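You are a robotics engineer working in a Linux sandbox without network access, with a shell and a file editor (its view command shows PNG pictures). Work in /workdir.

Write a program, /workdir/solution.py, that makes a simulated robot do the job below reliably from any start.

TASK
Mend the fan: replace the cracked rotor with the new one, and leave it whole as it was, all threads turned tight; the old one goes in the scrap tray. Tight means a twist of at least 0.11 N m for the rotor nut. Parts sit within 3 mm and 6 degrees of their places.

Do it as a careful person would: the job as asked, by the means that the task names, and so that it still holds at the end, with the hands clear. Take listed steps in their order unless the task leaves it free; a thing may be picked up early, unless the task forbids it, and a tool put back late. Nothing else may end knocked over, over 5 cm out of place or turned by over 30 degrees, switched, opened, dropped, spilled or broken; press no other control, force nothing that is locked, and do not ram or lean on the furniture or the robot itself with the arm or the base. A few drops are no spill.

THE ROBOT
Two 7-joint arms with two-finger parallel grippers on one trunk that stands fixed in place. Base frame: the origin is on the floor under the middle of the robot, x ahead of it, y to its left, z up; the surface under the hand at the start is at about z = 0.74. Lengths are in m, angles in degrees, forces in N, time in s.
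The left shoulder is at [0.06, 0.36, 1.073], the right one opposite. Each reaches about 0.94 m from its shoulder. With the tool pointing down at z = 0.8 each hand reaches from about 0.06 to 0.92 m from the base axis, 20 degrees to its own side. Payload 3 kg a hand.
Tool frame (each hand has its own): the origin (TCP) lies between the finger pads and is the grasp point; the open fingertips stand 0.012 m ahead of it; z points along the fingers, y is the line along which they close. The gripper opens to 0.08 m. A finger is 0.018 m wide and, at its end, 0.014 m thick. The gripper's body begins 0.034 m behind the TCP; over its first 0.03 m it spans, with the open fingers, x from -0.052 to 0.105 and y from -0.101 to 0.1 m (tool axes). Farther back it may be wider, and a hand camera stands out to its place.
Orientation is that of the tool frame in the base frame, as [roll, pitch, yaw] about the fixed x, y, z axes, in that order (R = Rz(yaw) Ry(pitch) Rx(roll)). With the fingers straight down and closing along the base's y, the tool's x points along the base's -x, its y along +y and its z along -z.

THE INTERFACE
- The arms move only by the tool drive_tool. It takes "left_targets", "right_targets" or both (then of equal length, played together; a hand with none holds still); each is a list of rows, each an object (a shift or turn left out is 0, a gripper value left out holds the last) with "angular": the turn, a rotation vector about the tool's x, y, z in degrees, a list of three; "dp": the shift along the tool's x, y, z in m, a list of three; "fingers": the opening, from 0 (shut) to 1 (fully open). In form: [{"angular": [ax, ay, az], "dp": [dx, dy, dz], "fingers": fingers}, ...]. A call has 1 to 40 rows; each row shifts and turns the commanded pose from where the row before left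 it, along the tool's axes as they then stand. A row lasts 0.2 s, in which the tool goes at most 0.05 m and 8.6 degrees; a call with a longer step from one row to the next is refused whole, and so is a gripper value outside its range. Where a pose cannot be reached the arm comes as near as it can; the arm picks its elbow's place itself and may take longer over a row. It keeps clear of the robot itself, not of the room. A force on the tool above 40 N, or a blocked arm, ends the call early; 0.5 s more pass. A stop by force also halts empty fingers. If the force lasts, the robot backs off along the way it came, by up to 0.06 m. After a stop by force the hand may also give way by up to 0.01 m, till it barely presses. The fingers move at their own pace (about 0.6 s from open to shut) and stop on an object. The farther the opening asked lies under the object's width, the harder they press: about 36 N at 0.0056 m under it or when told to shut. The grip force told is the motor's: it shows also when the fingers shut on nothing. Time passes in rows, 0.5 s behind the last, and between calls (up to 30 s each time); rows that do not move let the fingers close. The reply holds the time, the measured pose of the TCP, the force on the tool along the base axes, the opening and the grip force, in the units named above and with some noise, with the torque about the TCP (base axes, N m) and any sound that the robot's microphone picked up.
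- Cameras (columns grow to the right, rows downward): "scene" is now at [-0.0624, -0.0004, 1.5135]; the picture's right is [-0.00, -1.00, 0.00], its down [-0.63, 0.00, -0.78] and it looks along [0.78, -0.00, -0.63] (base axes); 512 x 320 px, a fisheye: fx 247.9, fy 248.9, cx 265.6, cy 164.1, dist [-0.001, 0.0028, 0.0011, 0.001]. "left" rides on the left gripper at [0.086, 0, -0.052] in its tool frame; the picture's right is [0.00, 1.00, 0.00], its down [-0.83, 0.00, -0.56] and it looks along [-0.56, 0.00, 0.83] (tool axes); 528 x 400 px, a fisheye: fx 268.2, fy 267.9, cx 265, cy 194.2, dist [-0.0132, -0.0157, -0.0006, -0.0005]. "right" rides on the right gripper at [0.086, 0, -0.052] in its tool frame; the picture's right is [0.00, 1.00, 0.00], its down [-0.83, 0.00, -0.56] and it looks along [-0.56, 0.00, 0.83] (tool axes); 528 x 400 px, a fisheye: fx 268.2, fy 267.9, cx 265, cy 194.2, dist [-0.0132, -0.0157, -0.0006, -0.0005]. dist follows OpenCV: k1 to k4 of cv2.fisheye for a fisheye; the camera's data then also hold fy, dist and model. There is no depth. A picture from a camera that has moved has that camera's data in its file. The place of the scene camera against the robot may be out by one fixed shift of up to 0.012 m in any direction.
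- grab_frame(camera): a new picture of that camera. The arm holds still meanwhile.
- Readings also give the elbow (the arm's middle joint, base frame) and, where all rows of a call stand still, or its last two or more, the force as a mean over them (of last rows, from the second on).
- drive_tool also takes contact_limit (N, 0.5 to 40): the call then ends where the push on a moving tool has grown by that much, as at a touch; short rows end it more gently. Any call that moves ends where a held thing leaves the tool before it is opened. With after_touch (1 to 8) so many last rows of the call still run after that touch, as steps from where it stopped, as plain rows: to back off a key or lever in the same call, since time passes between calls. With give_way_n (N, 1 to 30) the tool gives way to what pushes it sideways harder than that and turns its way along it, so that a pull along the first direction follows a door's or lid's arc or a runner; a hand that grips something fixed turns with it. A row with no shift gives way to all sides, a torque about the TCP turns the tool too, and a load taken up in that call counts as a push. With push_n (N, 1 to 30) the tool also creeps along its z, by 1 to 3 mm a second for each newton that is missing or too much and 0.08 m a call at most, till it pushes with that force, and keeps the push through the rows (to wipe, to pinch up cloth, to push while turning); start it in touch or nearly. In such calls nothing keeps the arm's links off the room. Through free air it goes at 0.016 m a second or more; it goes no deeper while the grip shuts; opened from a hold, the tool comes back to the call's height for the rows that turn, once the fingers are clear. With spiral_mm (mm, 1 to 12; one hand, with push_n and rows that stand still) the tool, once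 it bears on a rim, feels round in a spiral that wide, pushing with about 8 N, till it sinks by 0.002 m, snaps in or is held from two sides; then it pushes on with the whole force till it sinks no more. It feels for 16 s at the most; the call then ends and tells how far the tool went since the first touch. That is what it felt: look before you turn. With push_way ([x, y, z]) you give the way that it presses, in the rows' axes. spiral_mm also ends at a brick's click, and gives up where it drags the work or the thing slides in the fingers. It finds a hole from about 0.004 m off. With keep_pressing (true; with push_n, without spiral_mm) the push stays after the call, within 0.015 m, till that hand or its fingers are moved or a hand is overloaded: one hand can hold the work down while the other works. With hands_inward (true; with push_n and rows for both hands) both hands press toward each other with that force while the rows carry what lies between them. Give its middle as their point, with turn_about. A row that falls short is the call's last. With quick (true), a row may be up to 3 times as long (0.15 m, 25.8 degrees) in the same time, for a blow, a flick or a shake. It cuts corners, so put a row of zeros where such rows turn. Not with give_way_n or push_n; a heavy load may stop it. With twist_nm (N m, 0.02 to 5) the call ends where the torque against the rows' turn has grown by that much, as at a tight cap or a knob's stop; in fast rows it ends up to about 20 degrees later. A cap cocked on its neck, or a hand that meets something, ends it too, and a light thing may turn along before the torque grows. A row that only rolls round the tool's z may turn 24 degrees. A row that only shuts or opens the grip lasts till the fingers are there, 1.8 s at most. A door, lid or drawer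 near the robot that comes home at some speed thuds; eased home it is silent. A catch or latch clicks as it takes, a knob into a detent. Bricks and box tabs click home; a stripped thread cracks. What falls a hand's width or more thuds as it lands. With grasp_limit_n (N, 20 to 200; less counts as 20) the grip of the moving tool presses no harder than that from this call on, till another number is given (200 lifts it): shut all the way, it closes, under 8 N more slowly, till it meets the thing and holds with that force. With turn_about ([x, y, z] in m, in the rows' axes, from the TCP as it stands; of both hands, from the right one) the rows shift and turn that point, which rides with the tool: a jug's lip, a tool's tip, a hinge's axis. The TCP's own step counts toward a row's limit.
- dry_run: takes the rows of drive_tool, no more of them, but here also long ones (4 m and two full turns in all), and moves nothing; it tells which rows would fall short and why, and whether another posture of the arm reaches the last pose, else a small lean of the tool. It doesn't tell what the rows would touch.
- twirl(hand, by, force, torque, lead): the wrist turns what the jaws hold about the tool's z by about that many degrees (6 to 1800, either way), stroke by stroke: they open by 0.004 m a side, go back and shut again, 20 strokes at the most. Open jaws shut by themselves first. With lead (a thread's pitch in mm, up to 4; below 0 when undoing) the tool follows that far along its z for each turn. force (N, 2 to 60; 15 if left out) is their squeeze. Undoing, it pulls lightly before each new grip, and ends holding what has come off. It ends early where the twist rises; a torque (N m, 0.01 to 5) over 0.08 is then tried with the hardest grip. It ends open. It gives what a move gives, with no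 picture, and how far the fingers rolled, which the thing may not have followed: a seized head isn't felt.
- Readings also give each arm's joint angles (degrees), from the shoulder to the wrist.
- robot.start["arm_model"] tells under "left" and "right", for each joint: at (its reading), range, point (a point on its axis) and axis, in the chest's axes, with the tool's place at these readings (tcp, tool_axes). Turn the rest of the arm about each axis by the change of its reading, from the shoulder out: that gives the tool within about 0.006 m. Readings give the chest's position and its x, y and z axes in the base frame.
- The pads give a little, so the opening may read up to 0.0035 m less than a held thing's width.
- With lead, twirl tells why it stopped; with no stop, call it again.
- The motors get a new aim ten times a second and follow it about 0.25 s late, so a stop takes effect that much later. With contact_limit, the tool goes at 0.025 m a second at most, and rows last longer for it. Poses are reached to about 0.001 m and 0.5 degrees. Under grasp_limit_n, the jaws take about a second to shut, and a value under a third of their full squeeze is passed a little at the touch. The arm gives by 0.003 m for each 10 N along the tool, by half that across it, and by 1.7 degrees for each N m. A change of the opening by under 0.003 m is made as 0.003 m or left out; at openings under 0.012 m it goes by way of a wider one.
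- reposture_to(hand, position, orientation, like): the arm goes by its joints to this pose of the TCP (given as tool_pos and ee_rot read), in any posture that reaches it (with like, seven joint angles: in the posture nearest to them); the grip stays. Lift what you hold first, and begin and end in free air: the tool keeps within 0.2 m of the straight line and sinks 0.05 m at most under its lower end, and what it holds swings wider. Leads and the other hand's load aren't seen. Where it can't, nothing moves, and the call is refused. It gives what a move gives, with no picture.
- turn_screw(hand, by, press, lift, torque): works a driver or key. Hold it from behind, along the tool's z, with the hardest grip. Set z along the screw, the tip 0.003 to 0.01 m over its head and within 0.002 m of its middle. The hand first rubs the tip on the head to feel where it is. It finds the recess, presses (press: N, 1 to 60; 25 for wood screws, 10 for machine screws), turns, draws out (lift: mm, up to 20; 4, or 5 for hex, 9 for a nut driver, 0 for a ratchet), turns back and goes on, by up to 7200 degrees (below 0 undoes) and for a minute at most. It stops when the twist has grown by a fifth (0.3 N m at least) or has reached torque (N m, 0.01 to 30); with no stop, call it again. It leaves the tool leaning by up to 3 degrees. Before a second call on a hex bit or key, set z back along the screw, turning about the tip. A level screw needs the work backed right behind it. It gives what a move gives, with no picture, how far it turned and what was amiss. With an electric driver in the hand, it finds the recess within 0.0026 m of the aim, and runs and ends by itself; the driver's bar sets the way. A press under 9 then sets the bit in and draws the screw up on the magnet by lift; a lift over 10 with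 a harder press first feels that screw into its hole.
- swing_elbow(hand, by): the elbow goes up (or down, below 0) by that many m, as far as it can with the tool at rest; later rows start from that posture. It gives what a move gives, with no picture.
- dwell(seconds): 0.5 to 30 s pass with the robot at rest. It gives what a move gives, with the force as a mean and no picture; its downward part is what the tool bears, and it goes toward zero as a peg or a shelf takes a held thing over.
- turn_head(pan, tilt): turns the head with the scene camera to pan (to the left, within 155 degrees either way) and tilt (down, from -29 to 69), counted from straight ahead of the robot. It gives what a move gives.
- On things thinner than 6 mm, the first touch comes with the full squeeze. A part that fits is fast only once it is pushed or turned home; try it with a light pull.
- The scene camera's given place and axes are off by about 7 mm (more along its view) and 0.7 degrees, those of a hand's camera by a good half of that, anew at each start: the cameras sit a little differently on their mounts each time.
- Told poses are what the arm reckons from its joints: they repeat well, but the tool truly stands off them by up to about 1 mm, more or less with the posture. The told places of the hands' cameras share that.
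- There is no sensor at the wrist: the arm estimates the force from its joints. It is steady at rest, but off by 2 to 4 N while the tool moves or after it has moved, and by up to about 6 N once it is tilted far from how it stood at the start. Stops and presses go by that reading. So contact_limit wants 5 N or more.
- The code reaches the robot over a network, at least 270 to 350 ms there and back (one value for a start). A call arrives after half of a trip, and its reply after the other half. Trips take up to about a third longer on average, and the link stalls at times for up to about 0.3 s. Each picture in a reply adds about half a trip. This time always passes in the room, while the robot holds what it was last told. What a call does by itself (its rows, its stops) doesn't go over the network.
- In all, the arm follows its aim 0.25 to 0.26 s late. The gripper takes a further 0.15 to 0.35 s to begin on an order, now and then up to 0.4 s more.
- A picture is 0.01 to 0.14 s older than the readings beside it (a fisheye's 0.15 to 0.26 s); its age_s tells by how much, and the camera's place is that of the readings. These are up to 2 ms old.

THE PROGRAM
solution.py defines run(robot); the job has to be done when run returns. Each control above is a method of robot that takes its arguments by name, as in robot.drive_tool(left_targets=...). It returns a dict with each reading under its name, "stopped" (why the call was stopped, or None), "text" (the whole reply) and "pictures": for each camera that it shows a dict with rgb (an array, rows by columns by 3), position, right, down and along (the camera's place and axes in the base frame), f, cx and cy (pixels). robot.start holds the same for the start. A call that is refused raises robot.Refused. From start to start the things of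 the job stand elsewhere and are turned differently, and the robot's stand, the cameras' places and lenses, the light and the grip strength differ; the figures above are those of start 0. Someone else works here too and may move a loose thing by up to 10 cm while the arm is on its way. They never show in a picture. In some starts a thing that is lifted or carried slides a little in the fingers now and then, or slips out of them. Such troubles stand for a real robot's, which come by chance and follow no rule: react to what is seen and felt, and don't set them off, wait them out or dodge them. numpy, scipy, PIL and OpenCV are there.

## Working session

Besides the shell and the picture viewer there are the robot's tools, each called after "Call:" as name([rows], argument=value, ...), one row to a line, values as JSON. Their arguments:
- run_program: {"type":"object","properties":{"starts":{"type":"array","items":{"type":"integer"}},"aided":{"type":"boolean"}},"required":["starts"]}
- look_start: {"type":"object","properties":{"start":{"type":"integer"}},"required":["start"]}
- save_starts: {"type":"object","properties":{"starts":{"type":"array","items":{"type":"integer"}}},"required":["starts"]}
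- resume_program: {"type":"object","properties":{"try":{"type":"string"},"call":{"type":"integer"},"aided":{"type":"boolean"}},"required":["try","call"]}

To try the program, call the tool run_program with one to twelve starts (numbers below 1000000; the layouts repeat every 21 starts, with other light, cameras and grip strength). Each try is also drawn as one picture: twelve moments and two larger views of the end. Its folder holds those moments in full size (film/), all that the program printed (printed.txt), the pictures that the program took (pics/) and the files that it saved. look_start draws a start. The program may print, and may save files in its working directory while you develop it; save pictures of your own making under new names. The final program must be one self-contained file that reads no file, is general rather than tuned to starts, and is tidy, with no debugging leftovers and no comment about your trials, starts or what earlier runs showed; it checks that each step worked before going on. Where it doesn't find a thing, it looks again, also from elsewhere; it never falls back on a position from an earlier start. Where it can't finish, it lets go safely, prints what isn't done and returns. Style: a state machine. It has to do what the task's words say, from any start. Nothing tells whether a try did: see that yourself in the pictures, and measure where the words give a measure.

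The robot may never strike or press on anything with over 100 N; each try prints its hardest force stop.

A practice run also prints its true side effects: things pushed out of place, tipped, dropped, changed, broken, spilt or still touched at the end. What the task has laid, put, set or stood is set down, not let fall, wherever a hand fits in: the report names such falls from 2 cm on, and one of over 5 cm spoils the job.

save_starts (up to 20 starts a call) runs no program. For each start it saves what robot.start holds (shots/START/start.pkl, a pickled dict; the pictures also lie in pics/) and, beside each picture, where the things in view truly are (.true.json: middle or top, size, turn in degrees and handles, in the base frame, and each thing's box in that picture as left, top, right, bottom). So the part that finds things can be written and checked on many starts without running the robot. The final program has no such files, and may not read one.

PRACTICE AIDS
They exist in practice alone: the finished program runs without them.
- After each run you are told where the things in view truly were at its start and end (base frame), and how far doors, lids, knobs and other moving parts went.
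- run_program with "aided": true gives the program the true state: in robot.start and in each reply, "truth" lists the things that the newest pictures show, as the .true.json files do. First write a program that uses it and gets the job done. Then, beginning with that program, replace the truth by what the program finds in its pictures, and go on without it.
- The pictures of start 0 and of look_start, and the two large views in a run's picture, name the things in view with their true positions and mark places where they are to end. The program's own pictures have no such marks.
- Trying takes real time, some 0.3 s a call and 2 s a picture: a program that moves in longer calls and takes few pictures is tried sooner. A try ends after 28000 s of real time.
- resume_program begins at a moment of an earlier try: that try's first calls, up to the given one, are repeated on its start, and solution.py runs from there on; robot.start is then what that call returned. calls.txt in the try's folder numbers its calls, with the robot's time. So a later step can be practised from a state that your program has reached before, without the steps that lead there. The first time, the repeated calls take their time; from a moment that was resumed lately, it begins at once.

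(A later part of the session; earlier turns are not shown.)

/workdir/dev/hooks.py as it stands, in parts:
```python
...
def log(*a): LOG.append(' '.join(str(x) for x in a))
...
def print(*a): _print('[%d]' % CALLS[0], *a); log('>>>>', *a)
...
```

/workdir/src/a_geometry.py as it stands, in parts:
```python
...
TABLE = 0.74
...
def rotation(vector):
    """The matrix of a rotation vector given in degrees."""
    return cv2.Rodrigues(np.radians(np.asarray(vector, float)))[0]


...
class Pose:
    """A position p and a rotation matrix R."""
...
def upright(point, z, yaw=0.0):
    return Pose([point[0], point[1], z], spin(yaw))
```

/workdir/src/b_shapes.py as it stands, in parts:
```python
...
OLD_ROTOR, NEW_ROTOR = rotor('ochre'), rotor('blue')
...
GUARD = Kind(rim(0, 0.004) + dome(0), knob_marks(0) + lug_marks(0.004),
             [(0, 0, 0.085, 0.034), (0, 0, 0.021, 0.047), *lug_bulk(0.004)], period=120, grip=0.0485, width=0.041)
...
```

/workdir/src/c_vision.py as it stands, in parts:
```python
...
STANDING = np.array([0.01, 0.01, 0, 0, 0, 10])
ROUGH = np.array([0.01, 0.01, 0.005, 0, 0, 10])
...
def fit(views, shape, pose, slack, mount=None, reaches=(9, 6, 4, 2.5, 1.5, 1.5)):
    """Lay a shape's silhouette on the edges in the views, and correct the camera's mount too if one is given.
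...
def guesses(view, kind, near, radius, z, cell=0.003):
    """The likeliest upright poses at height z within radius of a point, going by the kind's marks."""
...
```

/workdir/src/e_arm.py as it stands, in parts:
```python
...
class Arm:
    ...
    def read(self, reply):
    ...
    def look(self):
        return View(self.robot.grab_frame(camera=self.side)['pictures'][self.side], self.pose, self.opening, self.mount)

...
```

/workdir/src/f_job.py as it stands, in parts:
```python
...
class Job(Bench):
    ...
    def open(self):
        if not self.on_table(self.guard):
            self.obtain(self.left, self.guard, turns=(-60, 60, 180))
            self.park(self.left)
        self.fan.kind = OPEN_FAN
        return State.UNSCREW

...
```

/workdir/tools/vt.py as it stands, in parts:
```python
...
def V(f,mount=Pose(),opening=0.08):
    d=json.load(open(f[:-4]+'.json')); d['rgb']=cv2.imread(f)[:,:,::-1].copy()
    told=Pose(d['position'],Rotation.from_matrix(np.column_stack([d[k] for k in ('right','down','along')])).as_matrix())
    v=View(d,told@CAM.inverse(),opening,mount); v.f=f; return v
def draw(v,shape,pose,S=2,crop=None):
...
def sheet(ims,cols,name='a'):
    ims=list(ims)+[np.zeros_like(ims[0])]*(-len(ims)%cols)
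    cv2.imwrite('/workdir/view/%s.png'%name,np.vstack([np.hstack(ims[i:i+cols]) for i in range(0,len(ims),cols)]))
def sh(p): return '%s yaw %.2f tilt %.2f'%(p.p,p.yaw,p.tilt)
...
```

Call:
run_program(starts=[2,3,4,5,6,7,8,10,11,12,13,15], aided=true)

```text
start 2: the program ran to its end; ended at 852 s after 242 calls; force stops 0; side effects: none; picture: runs/019_start2/film.png
truly, at the start (base frame, m): new rotor middle [0.755, -0.098, 0.754], turned 177.0 degrees; front fan guard middle [0.699, 0.1, 0.901], turned -90.0 degrees; rotor nut middle [0.71, 0.1, 0.891], turned -90.0 degrees; guard clip middle [0.611, 0.1, 0.89], turned -90.0 degrees; guard clip middle [0.76, 0.014, 0.89], turned -90.0 degrees; guard clip middle [0.76, 0.186, 0.89], turned -90.0 degrees; cracked rotor middle [0.71, 0.093, 0.866], turned -90.0 degrees; scrap tray top [0.805, -0.3, 0.744], turned -90.0 degrees; little desk fan middle [0.699, 0.1, 0.816], turned -90.0 degrees
truly, at the end (base frame, m): new rotor middle [0.703, 0.105, 0.866], turned 150.0 degrees; front fan guard middle [0.656, 0.558, 0.763], turned -15.0 degrees; rotor nut middle [0.709, 0.101, 0.891], turned -81.0 degrees; guard clip middle [0.662, 0.35, 0.749], turned -16.0 degrees; guard clip middle [0.66, 0.428, 0.749], turned -44.0 degrees; guard clip middle [0.742, 0.35, 0.749], turned -12.0 degrees; cracked rotor middle [0.824, 0.264, 0.754], turned -59.0 degrees; scrap tray top [0.805, -0.3, 0.744], turned -90.0 degrees; scrap tray middle [0.805, -0.3, 0.752], turned -90.0 degrees
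[161] While trying to put the new rotor on: the new rotor is no longer where it was.
[211] While trying to put the guard back: the guard is no longer where it was.
[217] While trying to put the guard back: the guard is no longer where it was.
[223] While trying to put the guard back: the guard is no longer where it was.
[229] While trying to put the guard back: the guard is no longer where it was.
[235] While trying to put the guard back: the guard is no longer where it was.
[241] While trying to put the guard back: the guard is no longer where it was.
[242] Not done: put the guard back; press the clips home; lay the cracked rotor in the scrap tray.

start 3: the program ran to its end; ended at 867 s after 246 calls; force stops 0; side effects: none; picture: runs/019_start3/film.png
truly, at the start (base frame, m): new rotor middle [0.755, -0.103, 0.754], turned 121.0 degrees; front fan guard middle [0.699, 0.1, 0.901], turned -90.0 degrees; rotor nut middle [0.71, 0.1, 0.891], turned -90.0 degrees; guard clip middle [0.611, 0.1, 0.89], turned -90.0 degrees; guard clip middle [0.76, 0.014, 0.89], turned -90.0 degrees; guard clip middle [0.76, 0.186, 0.89], turned -90.0 degrees; cracked rotor middle [0.71, 0.093, 0.866], turned -90.0 degrees; scrap tray top [0.805, -0.3, 0.744], turned -90.0 degrees; little desk fan middle [0.699, 0.1, 0.816], turned -90.0 degrees
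truly, at the end (base frame, m): new rotor middle [0.705, 0.101, 0.866], turned 144.0 degrees; front fan guard middle [0.658, 0.54, 0.763], turned -15.0 degrees; rotor nut middle [0.71, 0.098, 0.891], turned -85.0 degrees; guard clip middle [0.662, 0.35, 0.749], turned -16.0 degrees; guard clip middle [0.661, 0.27, 0.749], turned -46.0 degrees; guard clip middle [0.74, 0.352, 0.749], turned 73.0 degrees; cracked rotor middle [0.824, 0.265, 0.754], turned -60.0 degrees; scrap tray top [0.805, -0.3, 0.744], turned -90.0 degrees; scrap tray middle [0.805, -0.3, 0.752], turned -90.0 degrees
[215] While trying to put the guard back: the guard is no longer where it was.
[221] While trying to put the guard back: the guard is no longer where it was.
[227] While trying to put the guard back: the guard is no longer where it was.
[233] While trying to put the guard back: the guard is no longer where it was.
[239] While trying to put the guard back: the guard is no longer where it was.
[245] While trying to put the guard back: the guard is no longer where it was.
[246] Not done: put the guard back; press the clips home; lay the cracked rotor in the scrap tray.

start 4: the program ran to its end; ended at 183 s after 71 calls; force stops 0; side effects: fn body was pushed out of place; picture: runs/019_start4/film.png
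truly, at the start (base frame, m): new rotor middle [0.896, 0.136, 0.754], turned 177.0 degrees; front fan guard middle [0.699, 0.25, 0.901], turned -90.0 degrees; rotor nut middle [0.71, 0.25, 0.891], turned -90.0 degrees; guard clip middle [0.611, 0.25, 0.89], turned -90.0 degrees; guard clip middle [0.76, 0.164, 0.89], turned -90.0 degrees; guard clip middle [0.76, 0.336, 0.89], turned -90.0 degrees; cracked rotor middle [0.71, 0.243, 0.866], turned -90.0 degrees; scrap tray top [0.805, -0.15, 0.744], turned -90.0 degrees; little desk fan middle [0.699, 0.25, 0.816], turned -90.0 degrees
truly, at the end (base frame, m): new rotor middle [0.896, 0.136, 0.754], turned 177.0 degrees; front fan guard middle [0.689, 0.335, 0.901], turned -90.0 degrees; guard clip middle [0.749, 0.249, 0.89], turned -90.0 degrees; cracked rotor middle [0.7, 0.328, 0.866], turned -93.0 degrees; scrap tray top [0.805, -0.15, 0.744], turned -90.0 degrees; little desk fan middle [0.69, 0.335, 0.816], turned -90.0 degrees
[40] While trying to bring the new rotor within reach: the new rotor is no longer where it was.
[46] While trying to bring the new rotor within reach: the new rotor is no longer where it was.
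[52] While trying to bring the new rotor within reach: the new rotor is no longer where it was.
[58] While trying to bring the new rotor within reach: the new rotor is no longer where it was.
[64] While trying to bring the new rotor within reach: the new rotor is no longer where it was.
[70] While trying to bring the new rotor within reach: the new rotor is no longer where it was.
[71] Not done: bring the new rotor within reach; pull the clips off; lift the guard off; take the nut off; take the cracked rotor off; put the new rotor on; turn the nut on tight; put the guard back; press the clips home; lay the cracked rotor in the scrap tray.

start 5: the program ran to its end; ended at 656 s after 207 calls; force stops 0; side effects: none; picture: runs/019_start5/film.png
truly, at the start (base frame, m): new rotor middle [0.697, 0.005, 0.754], turned -99.0 degrees; front fan guard middle [0.699, 0.2, 0.901], turned -90.0 degrees; rotor nut middle [0.71, 0.2, 0.891], turned -90.0 degrees; guard clip middle [0.611, 0.2, 0.89], turned -90.0 degrees; guard clip middle [0.76, 0.114, 0.89], turned -90.0 degrees; guard clip middle [0.76, 0.286, 0.89], turned -90.0 degrees; cracked rotor middle [0.71, 0.193, 0.866], turned -90.0 degrees; scrap tray top [0.805, -0.2, 0.744], turned -90.0 degrees; little desk fan middle [0.699, 0.2, 0.816], turned -90.0 degrees; scrap tray middle [0.805, -0.2, 0.752], turned -90.0 degrees
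truly, at the end (base frame, m): new rotor middle [0.697, 0.005, 0.754], turned -99.0 degrees; front fan guard middle [0.658, 0.658, 0.763], turned -16.0 degrees; rotor nut middle [0.659, 0.367, 0.751], turned 58.0 degrees; guard clip middle [0.662, 0.45, 0.749], turned -121.0 degrees; guard clip middle [0.661, 0.531, 0.749], turned -14.0 degrees; guard clip middle [0.74, 0.45, 0.749], turned -15.0 degrees; cracked rotor middle [0.704, 0.168, 0.871], turned -89.0 degrees; scrap tray top [0.805, -0.2, 0.744], turned -90.0 degrees; little desk fan middle [0.699, 0.2, 0.816], turned -90.0 degrees
[97] While trying to lift the guard off: the guard slipped out of the fingers.
[146] While trying to take the cracked rotor off: the cracked rotor slipped out of the fingers.
[158] While trying to take the cracked rotor off: the cracked rotor is not to be seen.
[170] While trying to take the cracked rotor off: the cracked rotor is not to be seen.
[182] While trying to take the cracked rotor off: the cracked rotor is not to be seen.
[194] While trying to take the cracked rotor off: the cracked rotor is not to be seen.
[206] While trying to take the cracked rotor off: the cracked rotor is not to be seen.
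[207] Not done: take the cracked rotor off; put the new rotor on; turn the nut on tight; put the guard back; press the clips home; lay the cracked rotor in the scrap tray.

start 6: the program ran to its end; ended at 198 s after 84 calls; force stops 0; side effects: none; picture: runs/019_start6/film.png
truly, at the start (base frame, m): new rotor middle [0.695, -0.092, 0.754], turned 88.0 degrees; front fan guard middle [0.749, 0.1, 0.901], turned -90.0 degrees; rotor nut middle [0.76, 0.1, 0.891], turned -90.0 degrees; guard clip middle [0.661, 0.1, 0.89], turned -90.0 degrees; guard clip middle [0.81, 0.014, 0.89], turned -90.0 degrees; guard clip middle [0.81, 0.186, 0.89], turned -90.0 degrees; cracked rotor middle [0.76, 0.093, 0.866], turned -90.0 degrees; scrap tray top [0.855, -0.3, 0.744], turned -90.0 degrees; little desk fan middle [0.749, 0.1, 0.816], turned -90.0 degrees; scrap tray middle [0.855, -0.3, 0.752], turned -90.0 degrees
truly, at the end (base frame, m): new rotor middle [0.695, -0.092, 0.754], turned 88.0 degrees; front fan guard middle [0.748, 0.1, 0.901], turned -90.0 degrees; rotor nut middle [0.76, 0.1, 0.891], turned -90.0 degrees; guard clip middle [0.72, 0.35, 0.749], turned -104.0 degrees; guard clip middle [0.81, 0.014, 0.89], turned -90.0 degrees; guard clip middle [0.72, 0.27, 0.749], turned 1.0 degrees; cracked rotor middle [0.76, 0.093, 0.866], turned -90.0 degrees; scrap tray top [0.855, -0.3, 0.744], turned -90.0 degrees
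[73] While trying to pull the clips off: the two hands do not both reach the fan.
[75] While trying to pull the clips off: the two hands do not both reach the fan.
[77] While trying to pull the clips off: the two hands do not both reach the fan.
[79] While trying to pull the clips off: the two hands do not both reach the fan.
[81] While trying to pull the clips off: the two hands do not both reach the fan.
[83] While trying to pull the clips off: the two hands do not both reach the fan.
[84] Not done: pull the clips off; lift the guard off; take the nut off; take the cracked rotor off; put the new rotor on; turn the nut on tight; put the guard back; press the clips home; lay the cracked rotor in the scrap tray.

start 7: the program ran to its end; ended at 1002 s after 315 calls; force stops 0; side effects: none; picture: runs/019_start7/film.png
truly, at the start (base frame, m): new rotor middle [0.817, -0.01, 0.754], turned -73.0 degrees; front fan guard middle [0.699, 0.2, 0.901], turned -90.0 degrees; rotor nut middle [0.71, 0.2, 0.891], turned -90.0 degrees; guard clip middle [0.611, 0.2, 0.89], turned -90.0 degrees; guard clip middle [0.76, 0.114, 0.89], turned -90.0 degrees; guard clip middle [0.76, 0.286, 0.89], turned -90.0 degrees; cracked rotor middle [0.71, 0.193, 0.866], turned -90.0 degrees; scrap tray top [0.805, -0.2, 0.744], turned -90.0 degrees; little desk fan middle [0.699, 0.2, 0.816], turned -90.0 degrees
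truly, at the end (base frame, m): new rotor middle [0.698, 0.225, 0.866], turned 12.0 degrees; front fan guard middle [0.68, 0.227, 0.901], turned -108.0 degrees; rotor nut middle [0.691, 0.223, 0.891], turned -114.0 degrees; guard clip middle [0.597, 0.253, 0.891], turned -143.0 degrees; guard clip middle [0.713, 0.126, 0.89], turned 60.0 degrees; guard clip middle [0.764, 0.29, 0.891], turned -124.0 degrees; cracked rotor middle [0.603, -0.178, 0.754], turned -90.0 degrees; scrap tray top [0.805, -0.2, 0.744], turned -90.0 degrees; little desk fan middle [0.681, 0.226, 0.816], turned -107.0 degrees
[253] no click
[269] no click
[294] While trying to lay the cracked rotor in the scrap tray: the cracked rotor is no longer where it was.
[298] While trying to lay the cracked rotor in the scrap tray: the cracked rotor is no longer where it was.
[302] While trying to lay the cracked rotor in the scrap tray: the cracked rotor is no longer where it was.
[306] While trying to lay the cracked rotor in the scrap tray: the cracked rotor is no longer where it was.
[310] While trying to lay the cracked rotor in the scrap tray: the cracked rotor is no longer where it was.
[314] While trying to lay the cracked rotor in the scrap tray: the cracked rotor is no longer where it was.
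[315] Not done: lay the cracked rotor in the scrap tray.

start 8: the program ran to its end; ended at 121 s after 62 calls; force stops 0; side effects: none; picture: runs/019_start8/film.png
truly, at the start (base frame, m): new rotor middle [0.843, -0.075, 0.754], turned -93.0 degrees; front fan guard middle [0.699, 0.15, 0.901], turned -90.0 degrees; rotor nut middle [0.71, 0.15, 0.891], turned -90.0 degrees; guard clip middle [0.611, 0.15, 0.89], turned -90.0 degrees; guard clip middle [0.76, 0.064, 0.89], turned -90.0 degrees; guard clip middle [0.76, 0.236, 0.89], turned -90.0 degrees; cracked rotor middle [0.71, 0.143, 0.866], turned -90.0 degrees; scrap tray top [0.805, -0.25, 0.744], turned -90.0 degrees; little desk fan middle [0.699, 0.15, 0.816], turned -90.0 degrees
truly, at the end (base frame, m): new rotor middle [0.843, -0.075, 0.754], turned -93.0 degrees; front fan guard middle [0.699, 0.15, 0.901], turned -90.0 degrees; rotor nut middle [0.71, 0.15, 0.891], turned -90.0 degrees; guard clip middle [0.611, 0.15, 0.89], turned -90.0 degrees; guard clip middle [0.76, 0.064, 0.89], turned -90.0 degrees; guard clip middle [0.76, 0.236, 0.89], turned -90.0 degrees; cracked rotor middle [0.71, 0.143, 0.866], turned -90.0 degrees; scrap tray top [0.805, -0.25, 0.744], turned -90.0 degrees; little desk fan middle [0.699, 0.15, 0.816], turned -90.0 degrees
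[31] While trying to bring the new rotor within reach: the new rotor is no longer where it was.
[37] While trying to bring the new rotor within reach: the new rotor is no longer where it was.
[43] While trying to bring the new rotor within reach: the new rotor is no longer where it was.
[49] While trying to bring the new rotor within reach: the new rotor is no longer where it was.
[55] While trying to bring the new rotor within reach: the new rotor is no longer where it was.
[61] While trying to bring the new rotor within reach: the new rotor is no longer where it was.
[62] Not done: bring the new rotor within reach; pull the clips off; lift the guard off; take the nut off; take the cracked rotor off; put the new rotor on; turn the nut on tight; put the guard back; press the clips home; lay the cracked rotor in the scrap tray.

start 10: the program ran to its end; ended at 836 s after 239 calls; force stops 0; side effects: none; picture: runs/019_start10/film.png
truly, at the start (base frame, m): new rotor middle [0.831, -0.064, 0.754], turned 172.0 degrees; front fan guard middle [0.699, 0.15, 0.901], turned -90.0 degrees; rotor nut middle [0.71, 0.15, 0.891], turned -90.0 degrees; guard clip middle [0.611, 0.15, 0.89], turned -90.0 degrees; guard clip middle [0.76, 0.064, 0.89], turned -90.0 degrees; guard clip middle [0.76, 0.236, 0.89], turned -90.0 degrees; cracked rotor middle [0.71, 0.143, 0.866], turned -90.0 degrees; scrap tray top [0.805, -0.25, 0.744], turned -90.0 degrees; little desk fan middle [0.699, 0.15, 0.816], turned -90.0 degrees
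truly, at the end (base frame, m): new rotor middle [0.703, 0.155, 0.866], turned 151.0 degrees; front fan guard middle [0.66, 0.6, 0.763], turned -16.0 degrees; rotor nut middle [0.71, 0.151, 0.891], turned -86.0 degrees; guard clip middle [0.666, 0.407, 0.749], turned -19.0 degrees; guard clip middle [0.742, 0.41, 0.749], turned -29.0 degrees; guard clip middle [0.661, 0.329, 0.749], turned -30.0 degrees; cracked rotor middle [0.807, 0.325, 0.754], turned -46.0 degrees; scrap tray top [0.805, -0.25, 0.744], turned -90.0 degrees; little desk fan middle [0.699, 0.151, 0.816], turned -90.0 degrees
[208] While trying to put the guard back: the guard is no longer where it was.
[214] While trying to put the guard back: the guard is no longer where it was.
[220] While trying to put the guard back: the guard is no longer where it was.
[226] While trying to put the guard back: the guard is no longer where it was.
[232] While trying to put the guard back: the guard is no longer where it was.
[238] While trying to put the guard back: the guard is no longer where it was.
[239] Not done: put the guard back; press the clips home; lay the cracked rotor in the scrap tray.

start 11: the program ran to its end; ended at 125 s after 62 calls; force stops 0; side effects: none; picture: runs/019_start11/film.png
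truly, at the start (base frame, m): new rotor middle [0.804, -0.042, 0.754], turned 179.0 degrees; front fan guard middle [0.749, 0.15, 0.901], turned -90.0 degrees; rotor nut middle [0.76, 0.15, 0.891], turned -90.0 degrees; guard clip middle [0.661, 0.15, 0.89], turned -90.0 degrees; guard clip middle [0.81, 0.064, 0.89], turned -90.0 degrees; guard clip middle [0.81, 0.236, 0.89], turned -90.0 degrees; cracked rotor middle [0.76, 0.143, 0.866], turned -90.0 degrees; scrap tray top [0.855, -0.25, 0.744], turned -90.0 degrees; little desk fan middle [0.749, 0.15, 0.816], turned -90.0 degrees
truly, at the end (base frame, m): new rotor middle [0.804, -0.042, 0.754], turned 179.0 degrees; front fan guard middle [0.749, 0.15, 0.901], turned -90.0 degrees; rotor nut middle [0.76, 0.15, 0.891], turned -90.0 degrees; guard clip middle [0.661, 0.15, 0.89], turned -90.0 degrees; guard clip middle [0.81, 0.064, 0.89], turned -90.0 degrees; guard clip middle [0.81, 0.236, 0.89], turned -90.0 degrees; cracked rotor middle [0.76, 0.143, 0.866], turned -90.0 degrees; scrap tray top [0.855, -0.25, 0.744], turned -90.0 degrees
[31] While trying to bring the new rotor within reach: the new rotor is no longer where it was.
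[37] While trying to bring the new rotor within reach: the new rotor is no longer where it was.
[43] While trying to bring the new rotor within reach: the new rotor is no longer where it was.
[49] While trying to bring the new rotor within reach: the new rotor is no longer where it was.
[55] While trying to bring the new rotor within reach: the new rotor is no longer where it was.
[61] While trying to bring the new rotor within reach: the new rotor is no longer where it was.
[62] Not done: bring the new rotor within reach; pull the clips off; lift the guard off; take the nut off; take the cracked rotor off; put the new rotor on; turn the nut on tight; put the guard back; press the clips home; lay the cracked rotor in the scrap tray.

start 12: the program ran to its end; ended at 126 s after 62 calls; force stops 0; side effects: none; picture: runs/019_start12/film.png
truly, at the start (base frame, m): new rotor middle [0.765, -0.092, 0.754], turned -2.0 degrees; front fan guard middle [0.699, 0.1, 0.901], turned -90.0 degrees; rotor nut middle [0.71, 0.1, 0.891], turned -90.0 degrees; guard clip middle [0.611, 0.1, 0.89], turned -90.0 degrees; guard clip middle [0.76, 0.014, 0.89], turned -90.0 degrees; guard clip middle [0.76, 0.186, 0.89], turned -90.0 degrees; cracked rotor middle [0.71, 0.093, 0.866], turned -90.0 degrees; scrap tray top [0.805, -0.3, 0.744], turned -90.0 degrees; little desk fan middle [0.699, 0.1, 0.816], turned -90.0 degrees
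truly, at the end (base frame, m): new rotor middle [0.765, -0.092, 0.754], turned -2.0 degrees; front fan guard middle [0.699, 0.1, 0.901], turned -90.0 degrees; rotor nut middle [0.71, 0.1, 0.891], turned -90.0 degrees; guard clip middle [0.611, 0.1, 0.89], turned -90.0 degrees; guard clip middle [0.76, 0.014, 0.89], turned -90.0 degrees; guard clip middle [0.76, 0.186, 0.89], turned -90.0 degrees; cracked rotor middle [0.71, 0.093, 0.866], turned -90.0 degrees; scrap tray top [0.805, -0.3, 0.744], turned -90.0 degrees; scrap tray middle [0.805, -0.3, 0.752], turned -90.0 degrees
[31] While trying to bring the new rotor within reach: the new rotor is no longer where it was.
[37] While trying to bring the new rotor within reach: the new rotor is no longer where it was.
[43] While trying to bring the new rotor within reach: the new rotor is no longer where it was.
[49] While trying to bring the new rotor within reach: the new rotor is no longer where it was.
[55] While trying to bring the new rotor within reach: the new rotor is no longer where it was.
[61] While trying to bring the new rotor within reach: the new rotor is no longer where it was.
[62] Not done: bring the new rotor within reach; pull the clips off; lift the guard off; take the nut off; take the cracked rotor off; put the new rotor on; turn the nut on tight; put the guard back; press the clips home; lay the cracked rotor in the scrap tray.

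start 13: the program ran to its end; ended at 948 s after 300 calls; force stops 0; side effects: none; picture: runs/019_start13/film.png
truly, at the start (base frame, m): new rotor middle [0.745, 0.056, 0.754], turned -79.0 degrees; front fan guard middle [0.749, 0.25, 0.901], turned -90.0 degrees; rotor nut middle [0.76, 0.25, 0.891], turned -90.0 degrees; guard clip middle [0.661, 0.25, 0.89], turned -90.0 degrees; guard clip middle [0.81, 0.164, 0.89], turned -90.0 degrees; guard clip middle [0.81, 0.336, 0.89], turned -90.0 degrees; cracked rotor middle [0.76, 0.243, 0.866], turned -90.0 degrees; scrap tray top [0.855, -0.15, 0.744], turned -90.0 degrees
truly, at the end (base frame, m): new rotor middle [0.756, 0.235, 0.866], turned -92.0 degrees; front fan guard middle [0.745, 0.244, 0.901], turned -93.0 degrees; rotor nut middle [0.757, 0.242, 0.891], turned -102.0 degrees; guard clip middle [0.658, 0.248, 0.89], turned -105.0 degrees; guard clip middle [0.801, 0.154, 0.891], turned -82.0 degrees; guard clip middle [0.811, 0.325, 0.89], turned 86.0 degrees; cracked rotor middle [0.863, -0.158, 0.758], turned -45.0 degrees; scrap tray top [0.855, -0.15, 0.744], turned -90.0 degrees; little desk fan middle [0.746, 0.243, 0.816], turned -93.0 degrees
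[216] While trying to put the guard back: the guard is no longer where it was.
[278] no click
[300] The fan is mended and the cracked rotor is in the tray.

start 15: the program ran to its end; ended at 921 s after 275 calls; force stops 0; side effects: none; picture: runs/019_start15/film.png
truly, at the start (base frame, m): new rotor middle [0.716, -0.016, 0.754], turned 98.0 degrees; front fan guard middle [0.749, 0.2, 0.901], turned -90.0 degrees; rotor nut middle [0.76, 0.2, 0.891], turned -90.0 degrees; guard clip middle [0.661, 0.2, 0.89], turned -90.0 degrees; guard clip middle [0.81, 0.114, 0.89], turned -90.0 degrees; guard clip middle [0.81, 0.286, 0.89], turned -90.0 degrees; cracked rotor middle [0.76, 0.193, 0.866], turned -90.0 degrees; scrap tray top [0.855, -0.2, 0.744], turned -90.0 degrees; little desk fan middle [0.749, 0.2, 0.816], turned -90.0 degrees
truly, at the end (base frame, m): new rotor middle [0.754, 0.191, 0.866], turned 152.0 degrees; front fan guard middle [0.748, 0.188, 0.901], turned -90.0 degrees; rotor nut middle [0.761, 0.187, 0.891], turned -103.0 degrees; guard clip middle [0.662, 0.187, 0.89], turned -120.0 degrees; guard clip middle [0.81, 0.101, 0.891], turned -76.0 degrees; guard clip middle [0.81, 0.273, 0.89], turned -120.0 degrees; cracked rotor middle [0.862, -0.202, 0.758], turned -29.0 degrees; scrap tray top [0.855, -0.2, 0.744], turned -90.0 degrees; little desk fan middle [0.75, 0.187, 0.816], turned -90.0 degrees
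[253] no click
[275] The fan is mended and the cracked rotor is in the tray.
```

```bash
cd /workdir && cat > tools/pic.py <<'EOF'
# pic.py cols scale run:call ...  -> view/a.png
import sys,cv2,numpy as np,glob,re
def path(spec):
    run,call=spec.split(':'); d=glob.glob(f'/workdir/runs/{run.replace("/","_start")}')[0]
    n=sum(1 for l in open(d+'/calls.txt') if 'grab_frame' in l and int(l.split()[0])<=int(call))
    fs=sorted(f for f in glob.glob(d+'/pics/*.png') if '/000_' not in f)
    tot=sum(1 for l in open(d+'/calls.txt') if 'grab_frame' in l)
    return fs[n-1-(tot-len(fs))]
if __name__=='__main__':
    cols,S=int(sys.argv[1]),float(sys.argv[2]); ims=[]
    for s in sys.argv[3:]:
        f=path(s); print(s,f); im=cv2.resize(cv2.imread(f),(int(528*S),int(400*S))); cv2.putText(im,s,(2,14),0,0.5,(0,255,255)); ims.append(im)
    ims+=[np.zeros_like(ims[0])]*(-len(ims)%cols)
    cv2.imwrite('/workdir/view/a.png',np.vstack([np.hstack(ims[i:i+cols]) for i in range(0,len(ims),cols)]))
EOF
cat > tools/lg.sh <<'EOF'
#!/bin/bash
# lg.sh run/start from to [width]
f=/workdir/runs/${1/\//_start}/log.txt
awk -v a=$2 -v b=$3 '/^[0-9]+ /{n=$1} n>=a && n<=b' $f | grep -v -e '^      T' -e grab_frame | cut -c1-${4:-200}
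EOF
chmod +x tools/lg.sh; python3 tools/pic.py 4 0.65 019/2:211 019/3:215 019/4:40 019/7:294 019/8:31 019/11:31 019/12:31 019/5:148; for x in 2:211 3:215 4:40 7:294 8:31 11:31 12:31; do tools/lg.sh 019/${x%:*} $((${x#*:}-2)) ${x#*:} 130 | grep -v -e '>>>' -e '==='; done
```

```text
019/2:211 /workdir/runs/019_start2/pics/251_left.png
019/3:215 /workdir/runs/019_start3/pics/254_left.png
019/4:40 /workdir/runs/019_start4/pics/051_left.png
019/7:294 /workdir/runs/019_start7/pics/337_right.png
019/8:31 /workdir/runs/019_start8/pics/039_right.png
019/11:31 /workdir/runs/019_start11/pics/039_right.png
019/12:31 /workdir/runs/019_start12/pics/039_right.png
019/5:148 /workdir/runs/019_start5/pics/181_left.png
      spot guard True [0.6584 0.5701 0.74  ] yaw 75.2 tilt 0.0 q 0.96
210 783.2 L pick.travel.move [0.6599,0.5696,0.8274] [-180.0,0.1,-164.9] [3.2,-1.8,-2.2] Mz 0.19 o 0.0628 g 0.1 
      spot guard False [0.6584 0.5701 0.74  ] yaw 75.2 tilt 0.0 q 0.22
      spot guard True [0.6607 0.55   0.74  ] yaw 74.5 tilt 0.0 q 0.94
214 799.2 L pick.travel.move [0.6599,0.5499,0.8278] [-179.9,-0.3,-165.5] [0.7,1.0,2.1] Mz -0.02 o 0.0627 g 0.1 
      spot guard False [0.6607 0.55   0.74  ] yaw 74.5 tilt 0.0 q 0.15
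      spot new rotor True [0.9013 0.1358 0.74  ] yaw 56.5 tilt 0.0 q 1.00
39 92.4 L pick.travel.move [0.9011,0.137,0.8096] [-180.0,-42.2,15.0] [-0.5,2.8,0.1] Mz -0.18 o 0.0592 g 0.0 
      spot new rotor False [0.9013 0.1358 0.74  ] yaw 56.5 tilt 0.0 q 0.97
      spot cracked rotor True [ 0.6024 -0.1693  0.74  ] yaw 30.6 tilt 0.0 q 0.77
293 965.8 R pick.travel.move [0.6014,-0.1696,0.8063] [-180.0,0.1,-164.3] [0.7,2.6,1.0] Mz -0.01 o 0.0585 g 0.1 
      spot cracked rotor False [ 0.6024 -0.1693  0.74  ] yaw 30.6 tilt 0.0 q 0.25
      spot new rotor True [ 0.8425 -0.067   0.74  ] yaw 27.0 tilt 0.0 q 0.96
30 68.5 R pick.travel.move [0.8425,-0.0672,0.8098] [-179.9,17.9,-164.7] [-0.6,0.9,-0.1] Mz -0.02 o 0.0589 g 0.0 
      spot new rotor False [ 0.8425 -0.067   0.74  ] yaw 27.0 tilt 0.0 q 0.27
      spot new rotor True [ 0.8117 -0.0423  0.74  ] yaw 59.8 tilt 0.0 q 0.97
30 70.2 R pick.travel.move [0.8105,-0.042,0.8082] [180.0,12.1,-134.6] [0.6,1.1,-0.4] Mz 0.1 o 0.059 g 0.1 
      spot new rotor False [ 0.8117 -0.0423  0.74  ] yaw 59.8 tilt 0.0 q 0.30
      spot new rotor True [ 0.7598 -0.0934  0.74  ] yaw -1.9 tilt 0.0 q 1.00
30 69.8 R pick.travel.move [0.7594,-0.0941,0.8068] [-179.9,0.1,-119.9] [-0.9,-0.5,-1.2] Mz -0.04 o 0.059 g 0.1 
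      spot new rotor False [ 0.7598 -0.0934  0.74  ] yaw -1.9 tilt 0.0 q 0.47
```

View /workdir/view/a.png

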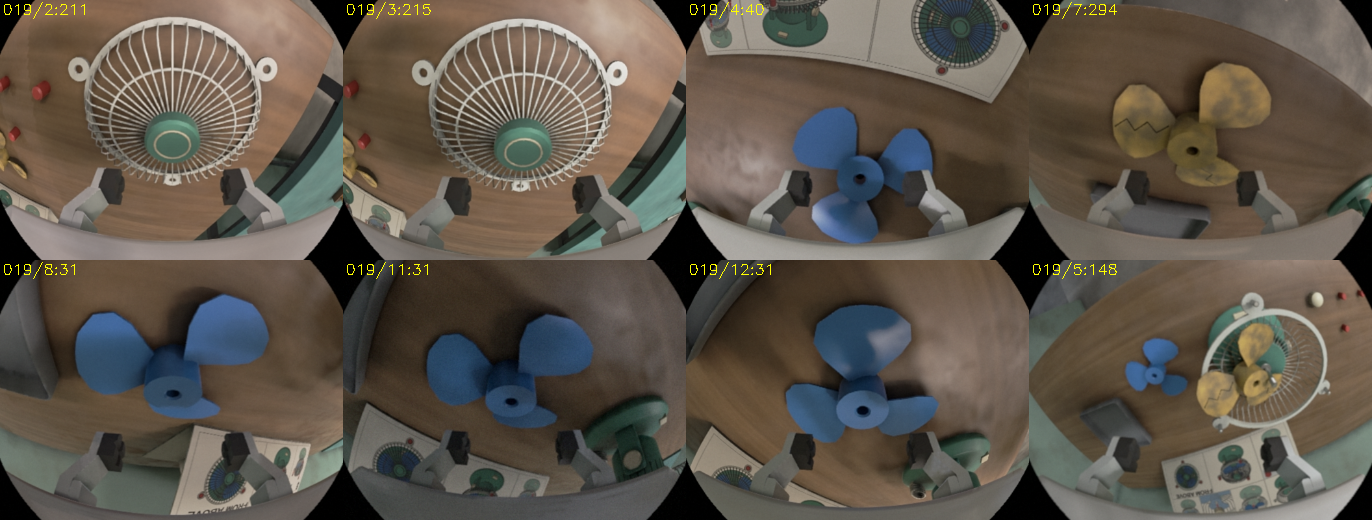

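```bash
cd /workdir && grep -h -E '^ +mount' runs/019_start{2,3,7,8,11,12}/log.txt | cut -c1-120; cat >> tools/vt.py <<'EOF'
sys.path.insert(0,'/workdir/tools'); from pic import path as picpath
import re,ast
def RV(spec):
    """view of run/start:call with the run's mount and opening"""
    f=picpath(spec); side=f[:-4].split('_')[-1]; call=int(spec.split(':')[1]); mount=None; op=0.08
    for l in open('/'.join(f.split('/')[:-2])+'/log.txt'):
        m=re.match(r' +mount %s (\[.*?\]) (\[.*?\])'%side,l)
        if m: mount=Pose(np.array(ast.literal_eval(m[1]))/1000,rotation(ast.literal_eval(m[2])))
        m=re.match(r'(\d+) \S+ %s .* o (\S+) g'%side[0].upper(),l)
        if m and int(m[1])<=call: op=float(m[2])
    v=V(f,mount,op); v.f='a/'+spec.split('/')[0]+'/b/'+spec.split('/')[1]; return v
EOF
cat > /tmp/a.py <<'EOF'
exec(open('/workdir/tools/vt.py').read())
ims=[]
for spec,k,p in [('019/2:211',GUARD,upright((0.6584,0.5701),TABLE,75.2)),('019/3:215',GUARD,upright((0.6607,0.55),TABLE,74.5)),('019/4:40',NEW_ROTOR,upright((0.9013,0.1358),TABLE,56.5)),('019/7:294',OLD_ROTOR,upright((0.6024,-0.1693),TABLE,30.6)),('019/8:31',NEW_ROTOR,upright((0.8425,-0.067),TABLE,27)),('019/12:31',NEW_ROTOR,upright((0.7598,-0.0934),TABLE,-1.9))]:
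    v=RV(spec); ims.append(draw(v,k.shape,p,crop=420))
    for g in guesses(v,k,p.p,0.015,TABLE): print(spec,'guess',sh(g))
    for sl in (STANDING,ROUGH): 
        q,m,_=fit([v],k.shape,p,sl); print('   ',sh(q),m)
sheet(ims,3)
EOF
python3 /tmp/a.py
```

```text
      mount right [0.52, -0.91, 3.68] [0.14, 0.15, 0.08] [ 0.8055 -0.3003  0.74  ] yaw -0.6 tilt 0.0 q 0.86
      mount left [0.42, 4.24, -3.39] [-0.37, -0.27, -0.2] [0.7095 0.1014 0.74  ] yaw 0.2 tilt 0.0 q 0.82
      mount right [-2.66, -2.75, 5.95] [0.13, 0.14, 0.16] [ 0.8069 -0.3017  0.74  ] yaw -0.0 tilt 0.0 q 0.84
      mount left [-4.12, 1.56, 4.02] [-0.06, 0.09, 0.16] [0.7098 0.099  0.74  ] yaw -0.0 tilt 0.0 q 0.83
      mount right [5.03, 0.65, 0.44] [-0.02, 0.25, -0.05] [ 0.8051 -0.1982  0.74  ] yaw 0.5 tilt 0.0 q 0.64
      mount left [2.27, 0.31, -4.42] [-0.4, 0.05, -0.02] [0.7098 0.2003 0.74  ] yaw 0.2 tilt 0.0 q 0.81
      mount right [-0.72, 3.67, 12.14] [-0.21, 0.11, 0.11] [ 0.8045 -0.2496  0.74  ] yaw -0.0 tilt 0.0 q 0.64
      mount left [3.29, -2.21, 3.37] [-0.01, 0.11, 0.0] [0.7095 0.151  0.74  ] yaw 0.3 tilt 0.0 q 0.84
      mount right [2.55, 1.01, -4.39] [0.14, 0.21, -0.06] [ 0.8546 -0.2499  0.74  ] yaw 0.3 tilt 0.0 q 0.63
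      mount left [-3.57, -0.12, 1.31] [-0.14, -0.23, -0.07] [0.7604 0.1494 0.74  ] yaw 0.1 tilt 0.0 q 0.83
      mount right [-1.67, 1.76, 2.57] [-0.04, 0.23, 0.21] [ 0.8067 -0.3024  0.74  ] yaw -0.3 tilt 0.0 q 0.79
      mount left [-0.42, 2.5, 3.36] [-0.25, 0.11, 0.09] [0.7103 0.0985 0.74  ] yaw 0.1 tilt 0.0 q 0.83
019/2:211 guess [0.6494 0.5731 0.74  ] yaw 78.00 tilt 0.00
019/2:211 guess [0.6704 0.5701 0.74  ] yaw 78.00 tilt 0.00
    [0.6583 0.5703 0.74  ] yaw 75.16 tilt 0.00 0.8884462151394422
    [0.6584 0.5703 0.7397] yaw 75.13 tilt 0.00 0.8968253968253969
019/3:215 guess [0.6517 0.553  0.74  ] yaw 78.00 tilt 0.00
019/3:215 guess [0.6727 0.55   0.74  ] yaw 78.00 tilt 0.00
    [0.6603 0.5505 0.74  ] yaw 74.21 tilt 0.00 0.7992277992277992
    [0.6603 0.5505 0.7393] yaw 74.37 tilt 0.00 0.8949416342412452
019/4:40 guess [0.9103 0.1328 0.74  ] yaw 60.00 tilt 0.00
019/4:40 guess [0.9013 0.1508 0.74  ] yaw 54.00 tilt 0.00
019/4:40 guess [0.8893 0.1328 0.74  ] yaw 48.00 tilt 0.00
    [0.9033 0.136  0.74  ] yaw 56.42 tilt 0.00 0.9752475247524752
    [0.9033 0.136  0.7406] yaw 56.43 tilt 0.00 0.9656862745098039
019/7:294 guess [ 0.6024 -0.1663  0.74  ] yaw 36.00 tilt 0.00
019/7:294 guess [ 0.6114 -0.1843  0.74  ] yaw 48.00 tilt 0.00
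019/7:294 guess [ 0.5874 -0.1813  0.74  ] yaw 54.00 tilt 0.00
    [ 0.601  -0.1694  0.74  ] yaw 30.24 tilt 0.00 0.1972318339100346
    [ 0.6051 -0.1694  0.7351] yaw 30.42 tilt 0.00 0.9252669039145908
019/8:31 guess [ 0.8485 -0.064   0.74  ] yaw 36.00 tilt 0.00
019/8:31 guess [ 0.8395 -0.082   0.74  ] yaw 36.00 tilt 0.00
019/8:31 guess [ 0.8275 -0.064   0.74  ] yaw 30.00 tilt 0.00
    [ 0.8451 -0.0652  0.74  ] yaw 27.59 tilt 0.00 0.36728395061728397
    [ 0.8472 -0.0662  0.7376] yaw 26.69 tilt 0.00 0.9685534591194969
019/12:31 guess [ 0.7538 -0.0934  0.74  ] yaw 0.00 tilt 0.00
019/12:31 guess [ 0.7718 -0.0844  0.74  ] yaw 114.00 tilt 0.00
019/12:31 guess [ 0.7718 -0.1054  0.74  ] yaw 102.00 tilt 0.00
    [ 0.7587 -0.0932  0.74  ] yaw -1.85 tilt 0.00 0.4652777777777778
    [ 0.7593 -0.092   0.738 ] yaw -1.96 tilt 0.00 0.9894736842105263
```

View /workdir/view/a.png

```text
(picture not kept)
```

```bash
cd /workdir && tools/lg.sh 019/5 95 108 150; tools/lg.sh 019/5 144 147 150; grep -A1 '^148 grab' runs/019_start5/log.txt | tail -1 | cut -c1-400; for s in 2 3 5 6 7 10 13 15; do echo "== $s"; grep -E '^ +hold ' runs/019_start$s/log.txt | sed -E 's/ +hold //; s/\] \[ ?0\.[0-9]+ .*q/] q/' | awk '{printf "%s | ", $0} END {print ""}' | sed -E 's/\[[^]]*\] d //g; s/  +/ /g'; done
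```

```text
95 231.2 L pick.grasp.jaws [0.7095,0.2006,0.9251] [179.8,0.0,120.4] [0.0,0.0,1.1] Mz 0.08 o 0.0407 g 32.8 
96 233.2 L obtain.pick.move [0.7096,0.2006,0.9571] [179.7,0.1,120.4] [-0.3,0.7,-2.7] Mz -0.08 o 0.0277 g 0.0 stopped in row 7 (left hand): the held th
97 234.8 R pick.move.halted [0.5007,-0.4206,1.0399] [-179.9,0.4,-179.8] [0.0,1.9,-0.7] Mz 0.14 o 0.0 g 25.1 
>>>> While trying to lift the guard off: the guard slipped out of the fingers.
==== STATE OPEN
98 237.7 L look_at.travel.move [0.6851,0.2066,0.9999] [179.9,0.0,166.3] [-0.1,1.7,-0.6] Mz 0.01 o 0.0799 g 0.0 
      spot guard True [0.7095 0.201  0.877 ] yaw 0.7 tilt 0.0 q 0.86
100 241.2 L pick.travel.move [0.7089,0.2011,0.9655] [180.0,0.2,120.7] [-1.8,1.0,-1.3] Mz 0.1 o 0.063 g 0.1 
      spot guard True [0.7099 0.201  0.877 ] yaw 0.8 tilt 0.0 q 0.91
102 243.2 L pick.settle.move [0.7103,0.2012,0.9454] [180.0,0.2,120.7] [-3.1,2.0,-0.9] Mz 0.06 o 0.063 g 0.0 
103 245.2 L pick.sink.feel [0.7102,0.2014,0.9256] [180.0,0.2,120.7] [-3.0,0.9,0.1] Mz 0.21 o 0.063 g 0.0 
104 247.2 L pick.grasp.jaws [0.7103,0.2014,0.9258] [180.0,0.2,120.7] [-2.9,0.8,-0.3] Mz 0.19 o 0.0407 g 33.2 
105 249.8 L obtain.pick.move [0.7097,0.2013,0.9709] [180.0,0.2,120.7] [-3.0,-0.6,-2.4] Mz -0.02 o 0.0407 g 33.1 
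106 254.7 L park.travel.move [0.6602,0.6702,0.8188] [-179.9,0.1,-165.4] [-1.2,-1.0,-1.4] Mz 0.05 o 0.0407 g 33.2 
      hold guard [-0.5  1.  49. ] d [-0.4  1.   0.2] [-0.1 -0.1  0.2] [0.6605 0.6712 0.7698] yaw 74.5 tilt 0.0 q 0.90
108 256.5 L park.set_down.move [0.6601,0.669,0.7975] [-179.9,0.2,-165.4] [-1.0,0.6,0.1] Mz 0.08 o 0.0407 g 32.8 
144 533.6 L obtain.pick.move [0.7084,0.2008,0.9262] [179.8,0.0,165.3] [-1.1,0.3,-2.5] Mz 0.21 o 0.036 g 33.1 
145 535.4 L park.travel.move [0.6803,0.116,0.9803] [179.9,0.1,165.5] [-0.2,2.0,-1.4] Mz 0.22 o 0.0 g 25.5 stopped in row 5 (left hand): the held thing
146 537.0 R travel.move.halted [0.5007,-0.4206,1.04] [-179.9,0.4,-179.8] [0.3,0.6,-0.2] Mz 0.12 o 0.0 g 24.9 
>>>> While trying to take the cracked rotor off: the cracked rotor slipped out of the fingers.
==== STATE REMOVE
147 538.9 L look_at.travel.move [0.6575,0.1251,1.0002] [-179.9,0.0,158.5] [-1.0,0.2,-1.3] Mz 0.11 o 0.0799 g 0.1 
      T new rotor [0.697,0.005,0.754] -99.0 0; fan guard [0.658,0.658,0.763] -16.0 0; rotor nut [0.659,0.367,0.751] 58.0 0; uard clip [0.662,0.45,0.749] -121.0 0; uard clip [0.661,0.531,0.749] -14.0 0; uard clip [0.74,0.45,0.749] -15.0 0; ked rotor [0.704,0.168,0.871] -89.0 22;  desk fan [0.699,0.2,0.816] -90.0 0; crap tray [0.805,-0.2,0.752] -90.0 0
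== 2
new rotor [-0.1 -0. 1.5] [-0.5 -0.3 -1.4] q 0.92 | clip [0.5 0.1 0.1] q 0.75 | clip [0.8 0.1 0.8] q 0.50 | clip [ 0.2 0.2 -0. ] q 0.76 | guard [-1.3 1.2 0.4] [-0.1 0. -0.1] q 0.90 | nut [ 1.2 0.1 -0.3] q 0.93 | cracked rotor [0.4 0.7 0.1] [-0.1 0.6 -0.3] q 0.71 | new rotor [ 0.5 0.8 -0.3] [-0.1 0.3 0.1] q 0.88 | nut [0. 0. 0.] [0. 0. 0.] q 0.38 | 
== 3
new rotor [-1.1 -0.9 1.4] q 0.65 | clip [ 1.3 -0.1 0.3] [-0.1 -0.9 0.2] q 0.62 | clip [ 1.4 -0.1 1.8] [-0.1 -0.3 0.2] q 0.58 | clip [ 1.4 -0.3 0.4] [-0.1 -0.9 0.2] q 1.00 | guard [ 1.6 -1.1 -0.2] [-0.1 -0.2 0.2] q 0.87 | nut [ 0.5 -0.2 -1.1] [-0.2 -2.6 -0. ] q 0.90 | cracked rotor [ 0.8 -0.6 -0.4] q 0.79 | new rotor [ 1.2 -0.5 -0.3] [-0. -0.5 -0.4] q 0.90 | nut [-0.3 -0.2 -1.2] [-0.2 -1.8 -0. ] q 0.73 | 
== 5
clip [1.7 0. 0.1] [ 0. -1.4 -0.1] q 1.00 | clip [1.2 0.1 1. ] [ 0. -0.9 -0.2] q 0.68 | clip [-0.6 0.2 0.7] q 0.90 | guard [-0.4 1. 0.2] [-0.1 -0.1 0.2] q 0.90 | nut [1. 0. 2.7] [ 0. -1.8 0. ] q 0.88 | 
== 6
clip [ 0.6 -0.1 0.5] [-0.1 -0.5 0.3] q 0.60 | clip [ 1.4 -0.2 0.4] [-0.1 -1. 0.1] q 0.90 | 
== 7
new rotor [-0. 0.9 -0.4] q 0.60 | clip [1.5 0.1 0.8] q 0.81 | clip [1. 0.1 1. ] q 0.48 | clip [0.1 0.1 0.3] q 0.68 | guard [-1.4 0.8 -0.1] [-0. -0.3 0.1] q 0.87 | nut [ 1.2 0.3 -0.6] q 0.61 | cracked rotor [ 0.5 0.8 -0.5] q 0.82 | new rotor [-0.8 0.3 -0.2] q 0.90 | nut [ 0.7 0.2 -0.9] q 0.59 | guard [1.6 1.1 0. ] [-0. -0.6 0.2] q 0.84 | clip [ 0.2 0.1 -0.1] q 0.60 | clip [ 1.7 -0.1 0.1] [-0.1 -0.7 -0. ] q 1.00 | clip [ 0.1 -0. -0.3] [-0. -0.3 -0. ] q 0.95 | 
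== 10
new rotor [-0.4 -0.8 1.8] [-0.5 -1. 0.5] q 0.84 | clip [0.4 0.1 0.2] q 0.67 | clip [ 1.5 -0.1 0.9] [-0.1 -1. 0.3] q 0.62 | clip [-0.1 0.2 0.5] q 1.00 | guard [-0. 0.5 -0. ] q 0.91 | nut [ 1. 0.2 -1.5] q 0.61 | cracked rotor [-0.4 0.7 -0. ] q 0.77 | new rotor [0. 0.6 0.1] q 0.96 | nut [0.9 0.1 1.7] q 0.82 | 
== 13
clip [0.2 0. 0.3] [ 0. -0.1 -0. ] q 0.52 | clip [-0.7 -0.2 -0.2] [-0.1 0.3 0. ] q 1.00 | clip [-0.4 -0.1 0.5] [-0. -0.1 -0.1] q 1.00 | guard [-0.1 -0.4 -0.5] [-0. -0. 0.3] q 0.89 | nut [-0.3 -0.1 -1.7] [-0.1 -1.8 -0. ] q 0.88 | cracked rotor [-0. 0.1 -0.2] [-0.1 0.1 0. ] q 0.82 | new rotor [ 0.1 -0.7 -0.1] q 0.76 | nut [ 0. 0.1 -0.5] q 0.88 | guard [0.2 0.7 0.3] [-0.2 -0.2 -0. ] q 0.86 | clip [ 0.4 -0.1 -0.5] [-0. -0.2 0. ] q 0.95 | clip [0.6 0.1 0.7] q 0.57 | clip [ 0.2 0.2 -0.2] q 0.95 | cracked rotor [0.6 0.2 0.4] [-0.1 0.2 0.5] q 0.69 | 
== 15
clip [ 0.4 -0.1 0.4] [-0.1 -0.2 0.2] q 0.52 | clip [ 0.8 -0.1 0.8] [-0.1 -0.3 0.2] q 0.50 | clip [-0. -0.1 0.7] [-0.1 -0.1 0. ] q 1.00 | guard [ 0.9 -0.9 0.1] [-0.2 0.1 0.1] q 0.85 | nut [ 1. -0.3 -0.9] [-0.2 -2.5 -0.1] q 0.82 | cracked rotor [-0. -1. -0.2] q 0.82 | new rotor [ 1.2 -0.5 -0.5] [-0.7 0.1 -0.6] q 0.90 | nut [0. 0. 0.] [0. 0. 0.] q 0.27 | guard [-0.7 -0.2 0. ] [-0.2 -0.3 0.3] q 0.82 | clip [-0.3 -0.2 -0.1] [-0.1 0.1 -0. ] q 0.90 | clip [-0.7 0.2 -0.4] q 0.90 | clip [-0.3 -0.2 -0. ] [-0.1 0.3 -0. ] q 0.95 | cracked rotor [ 0.8 -0.4 4.7] [-0.4 0.2 -0.5] q 0.78 | 
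```

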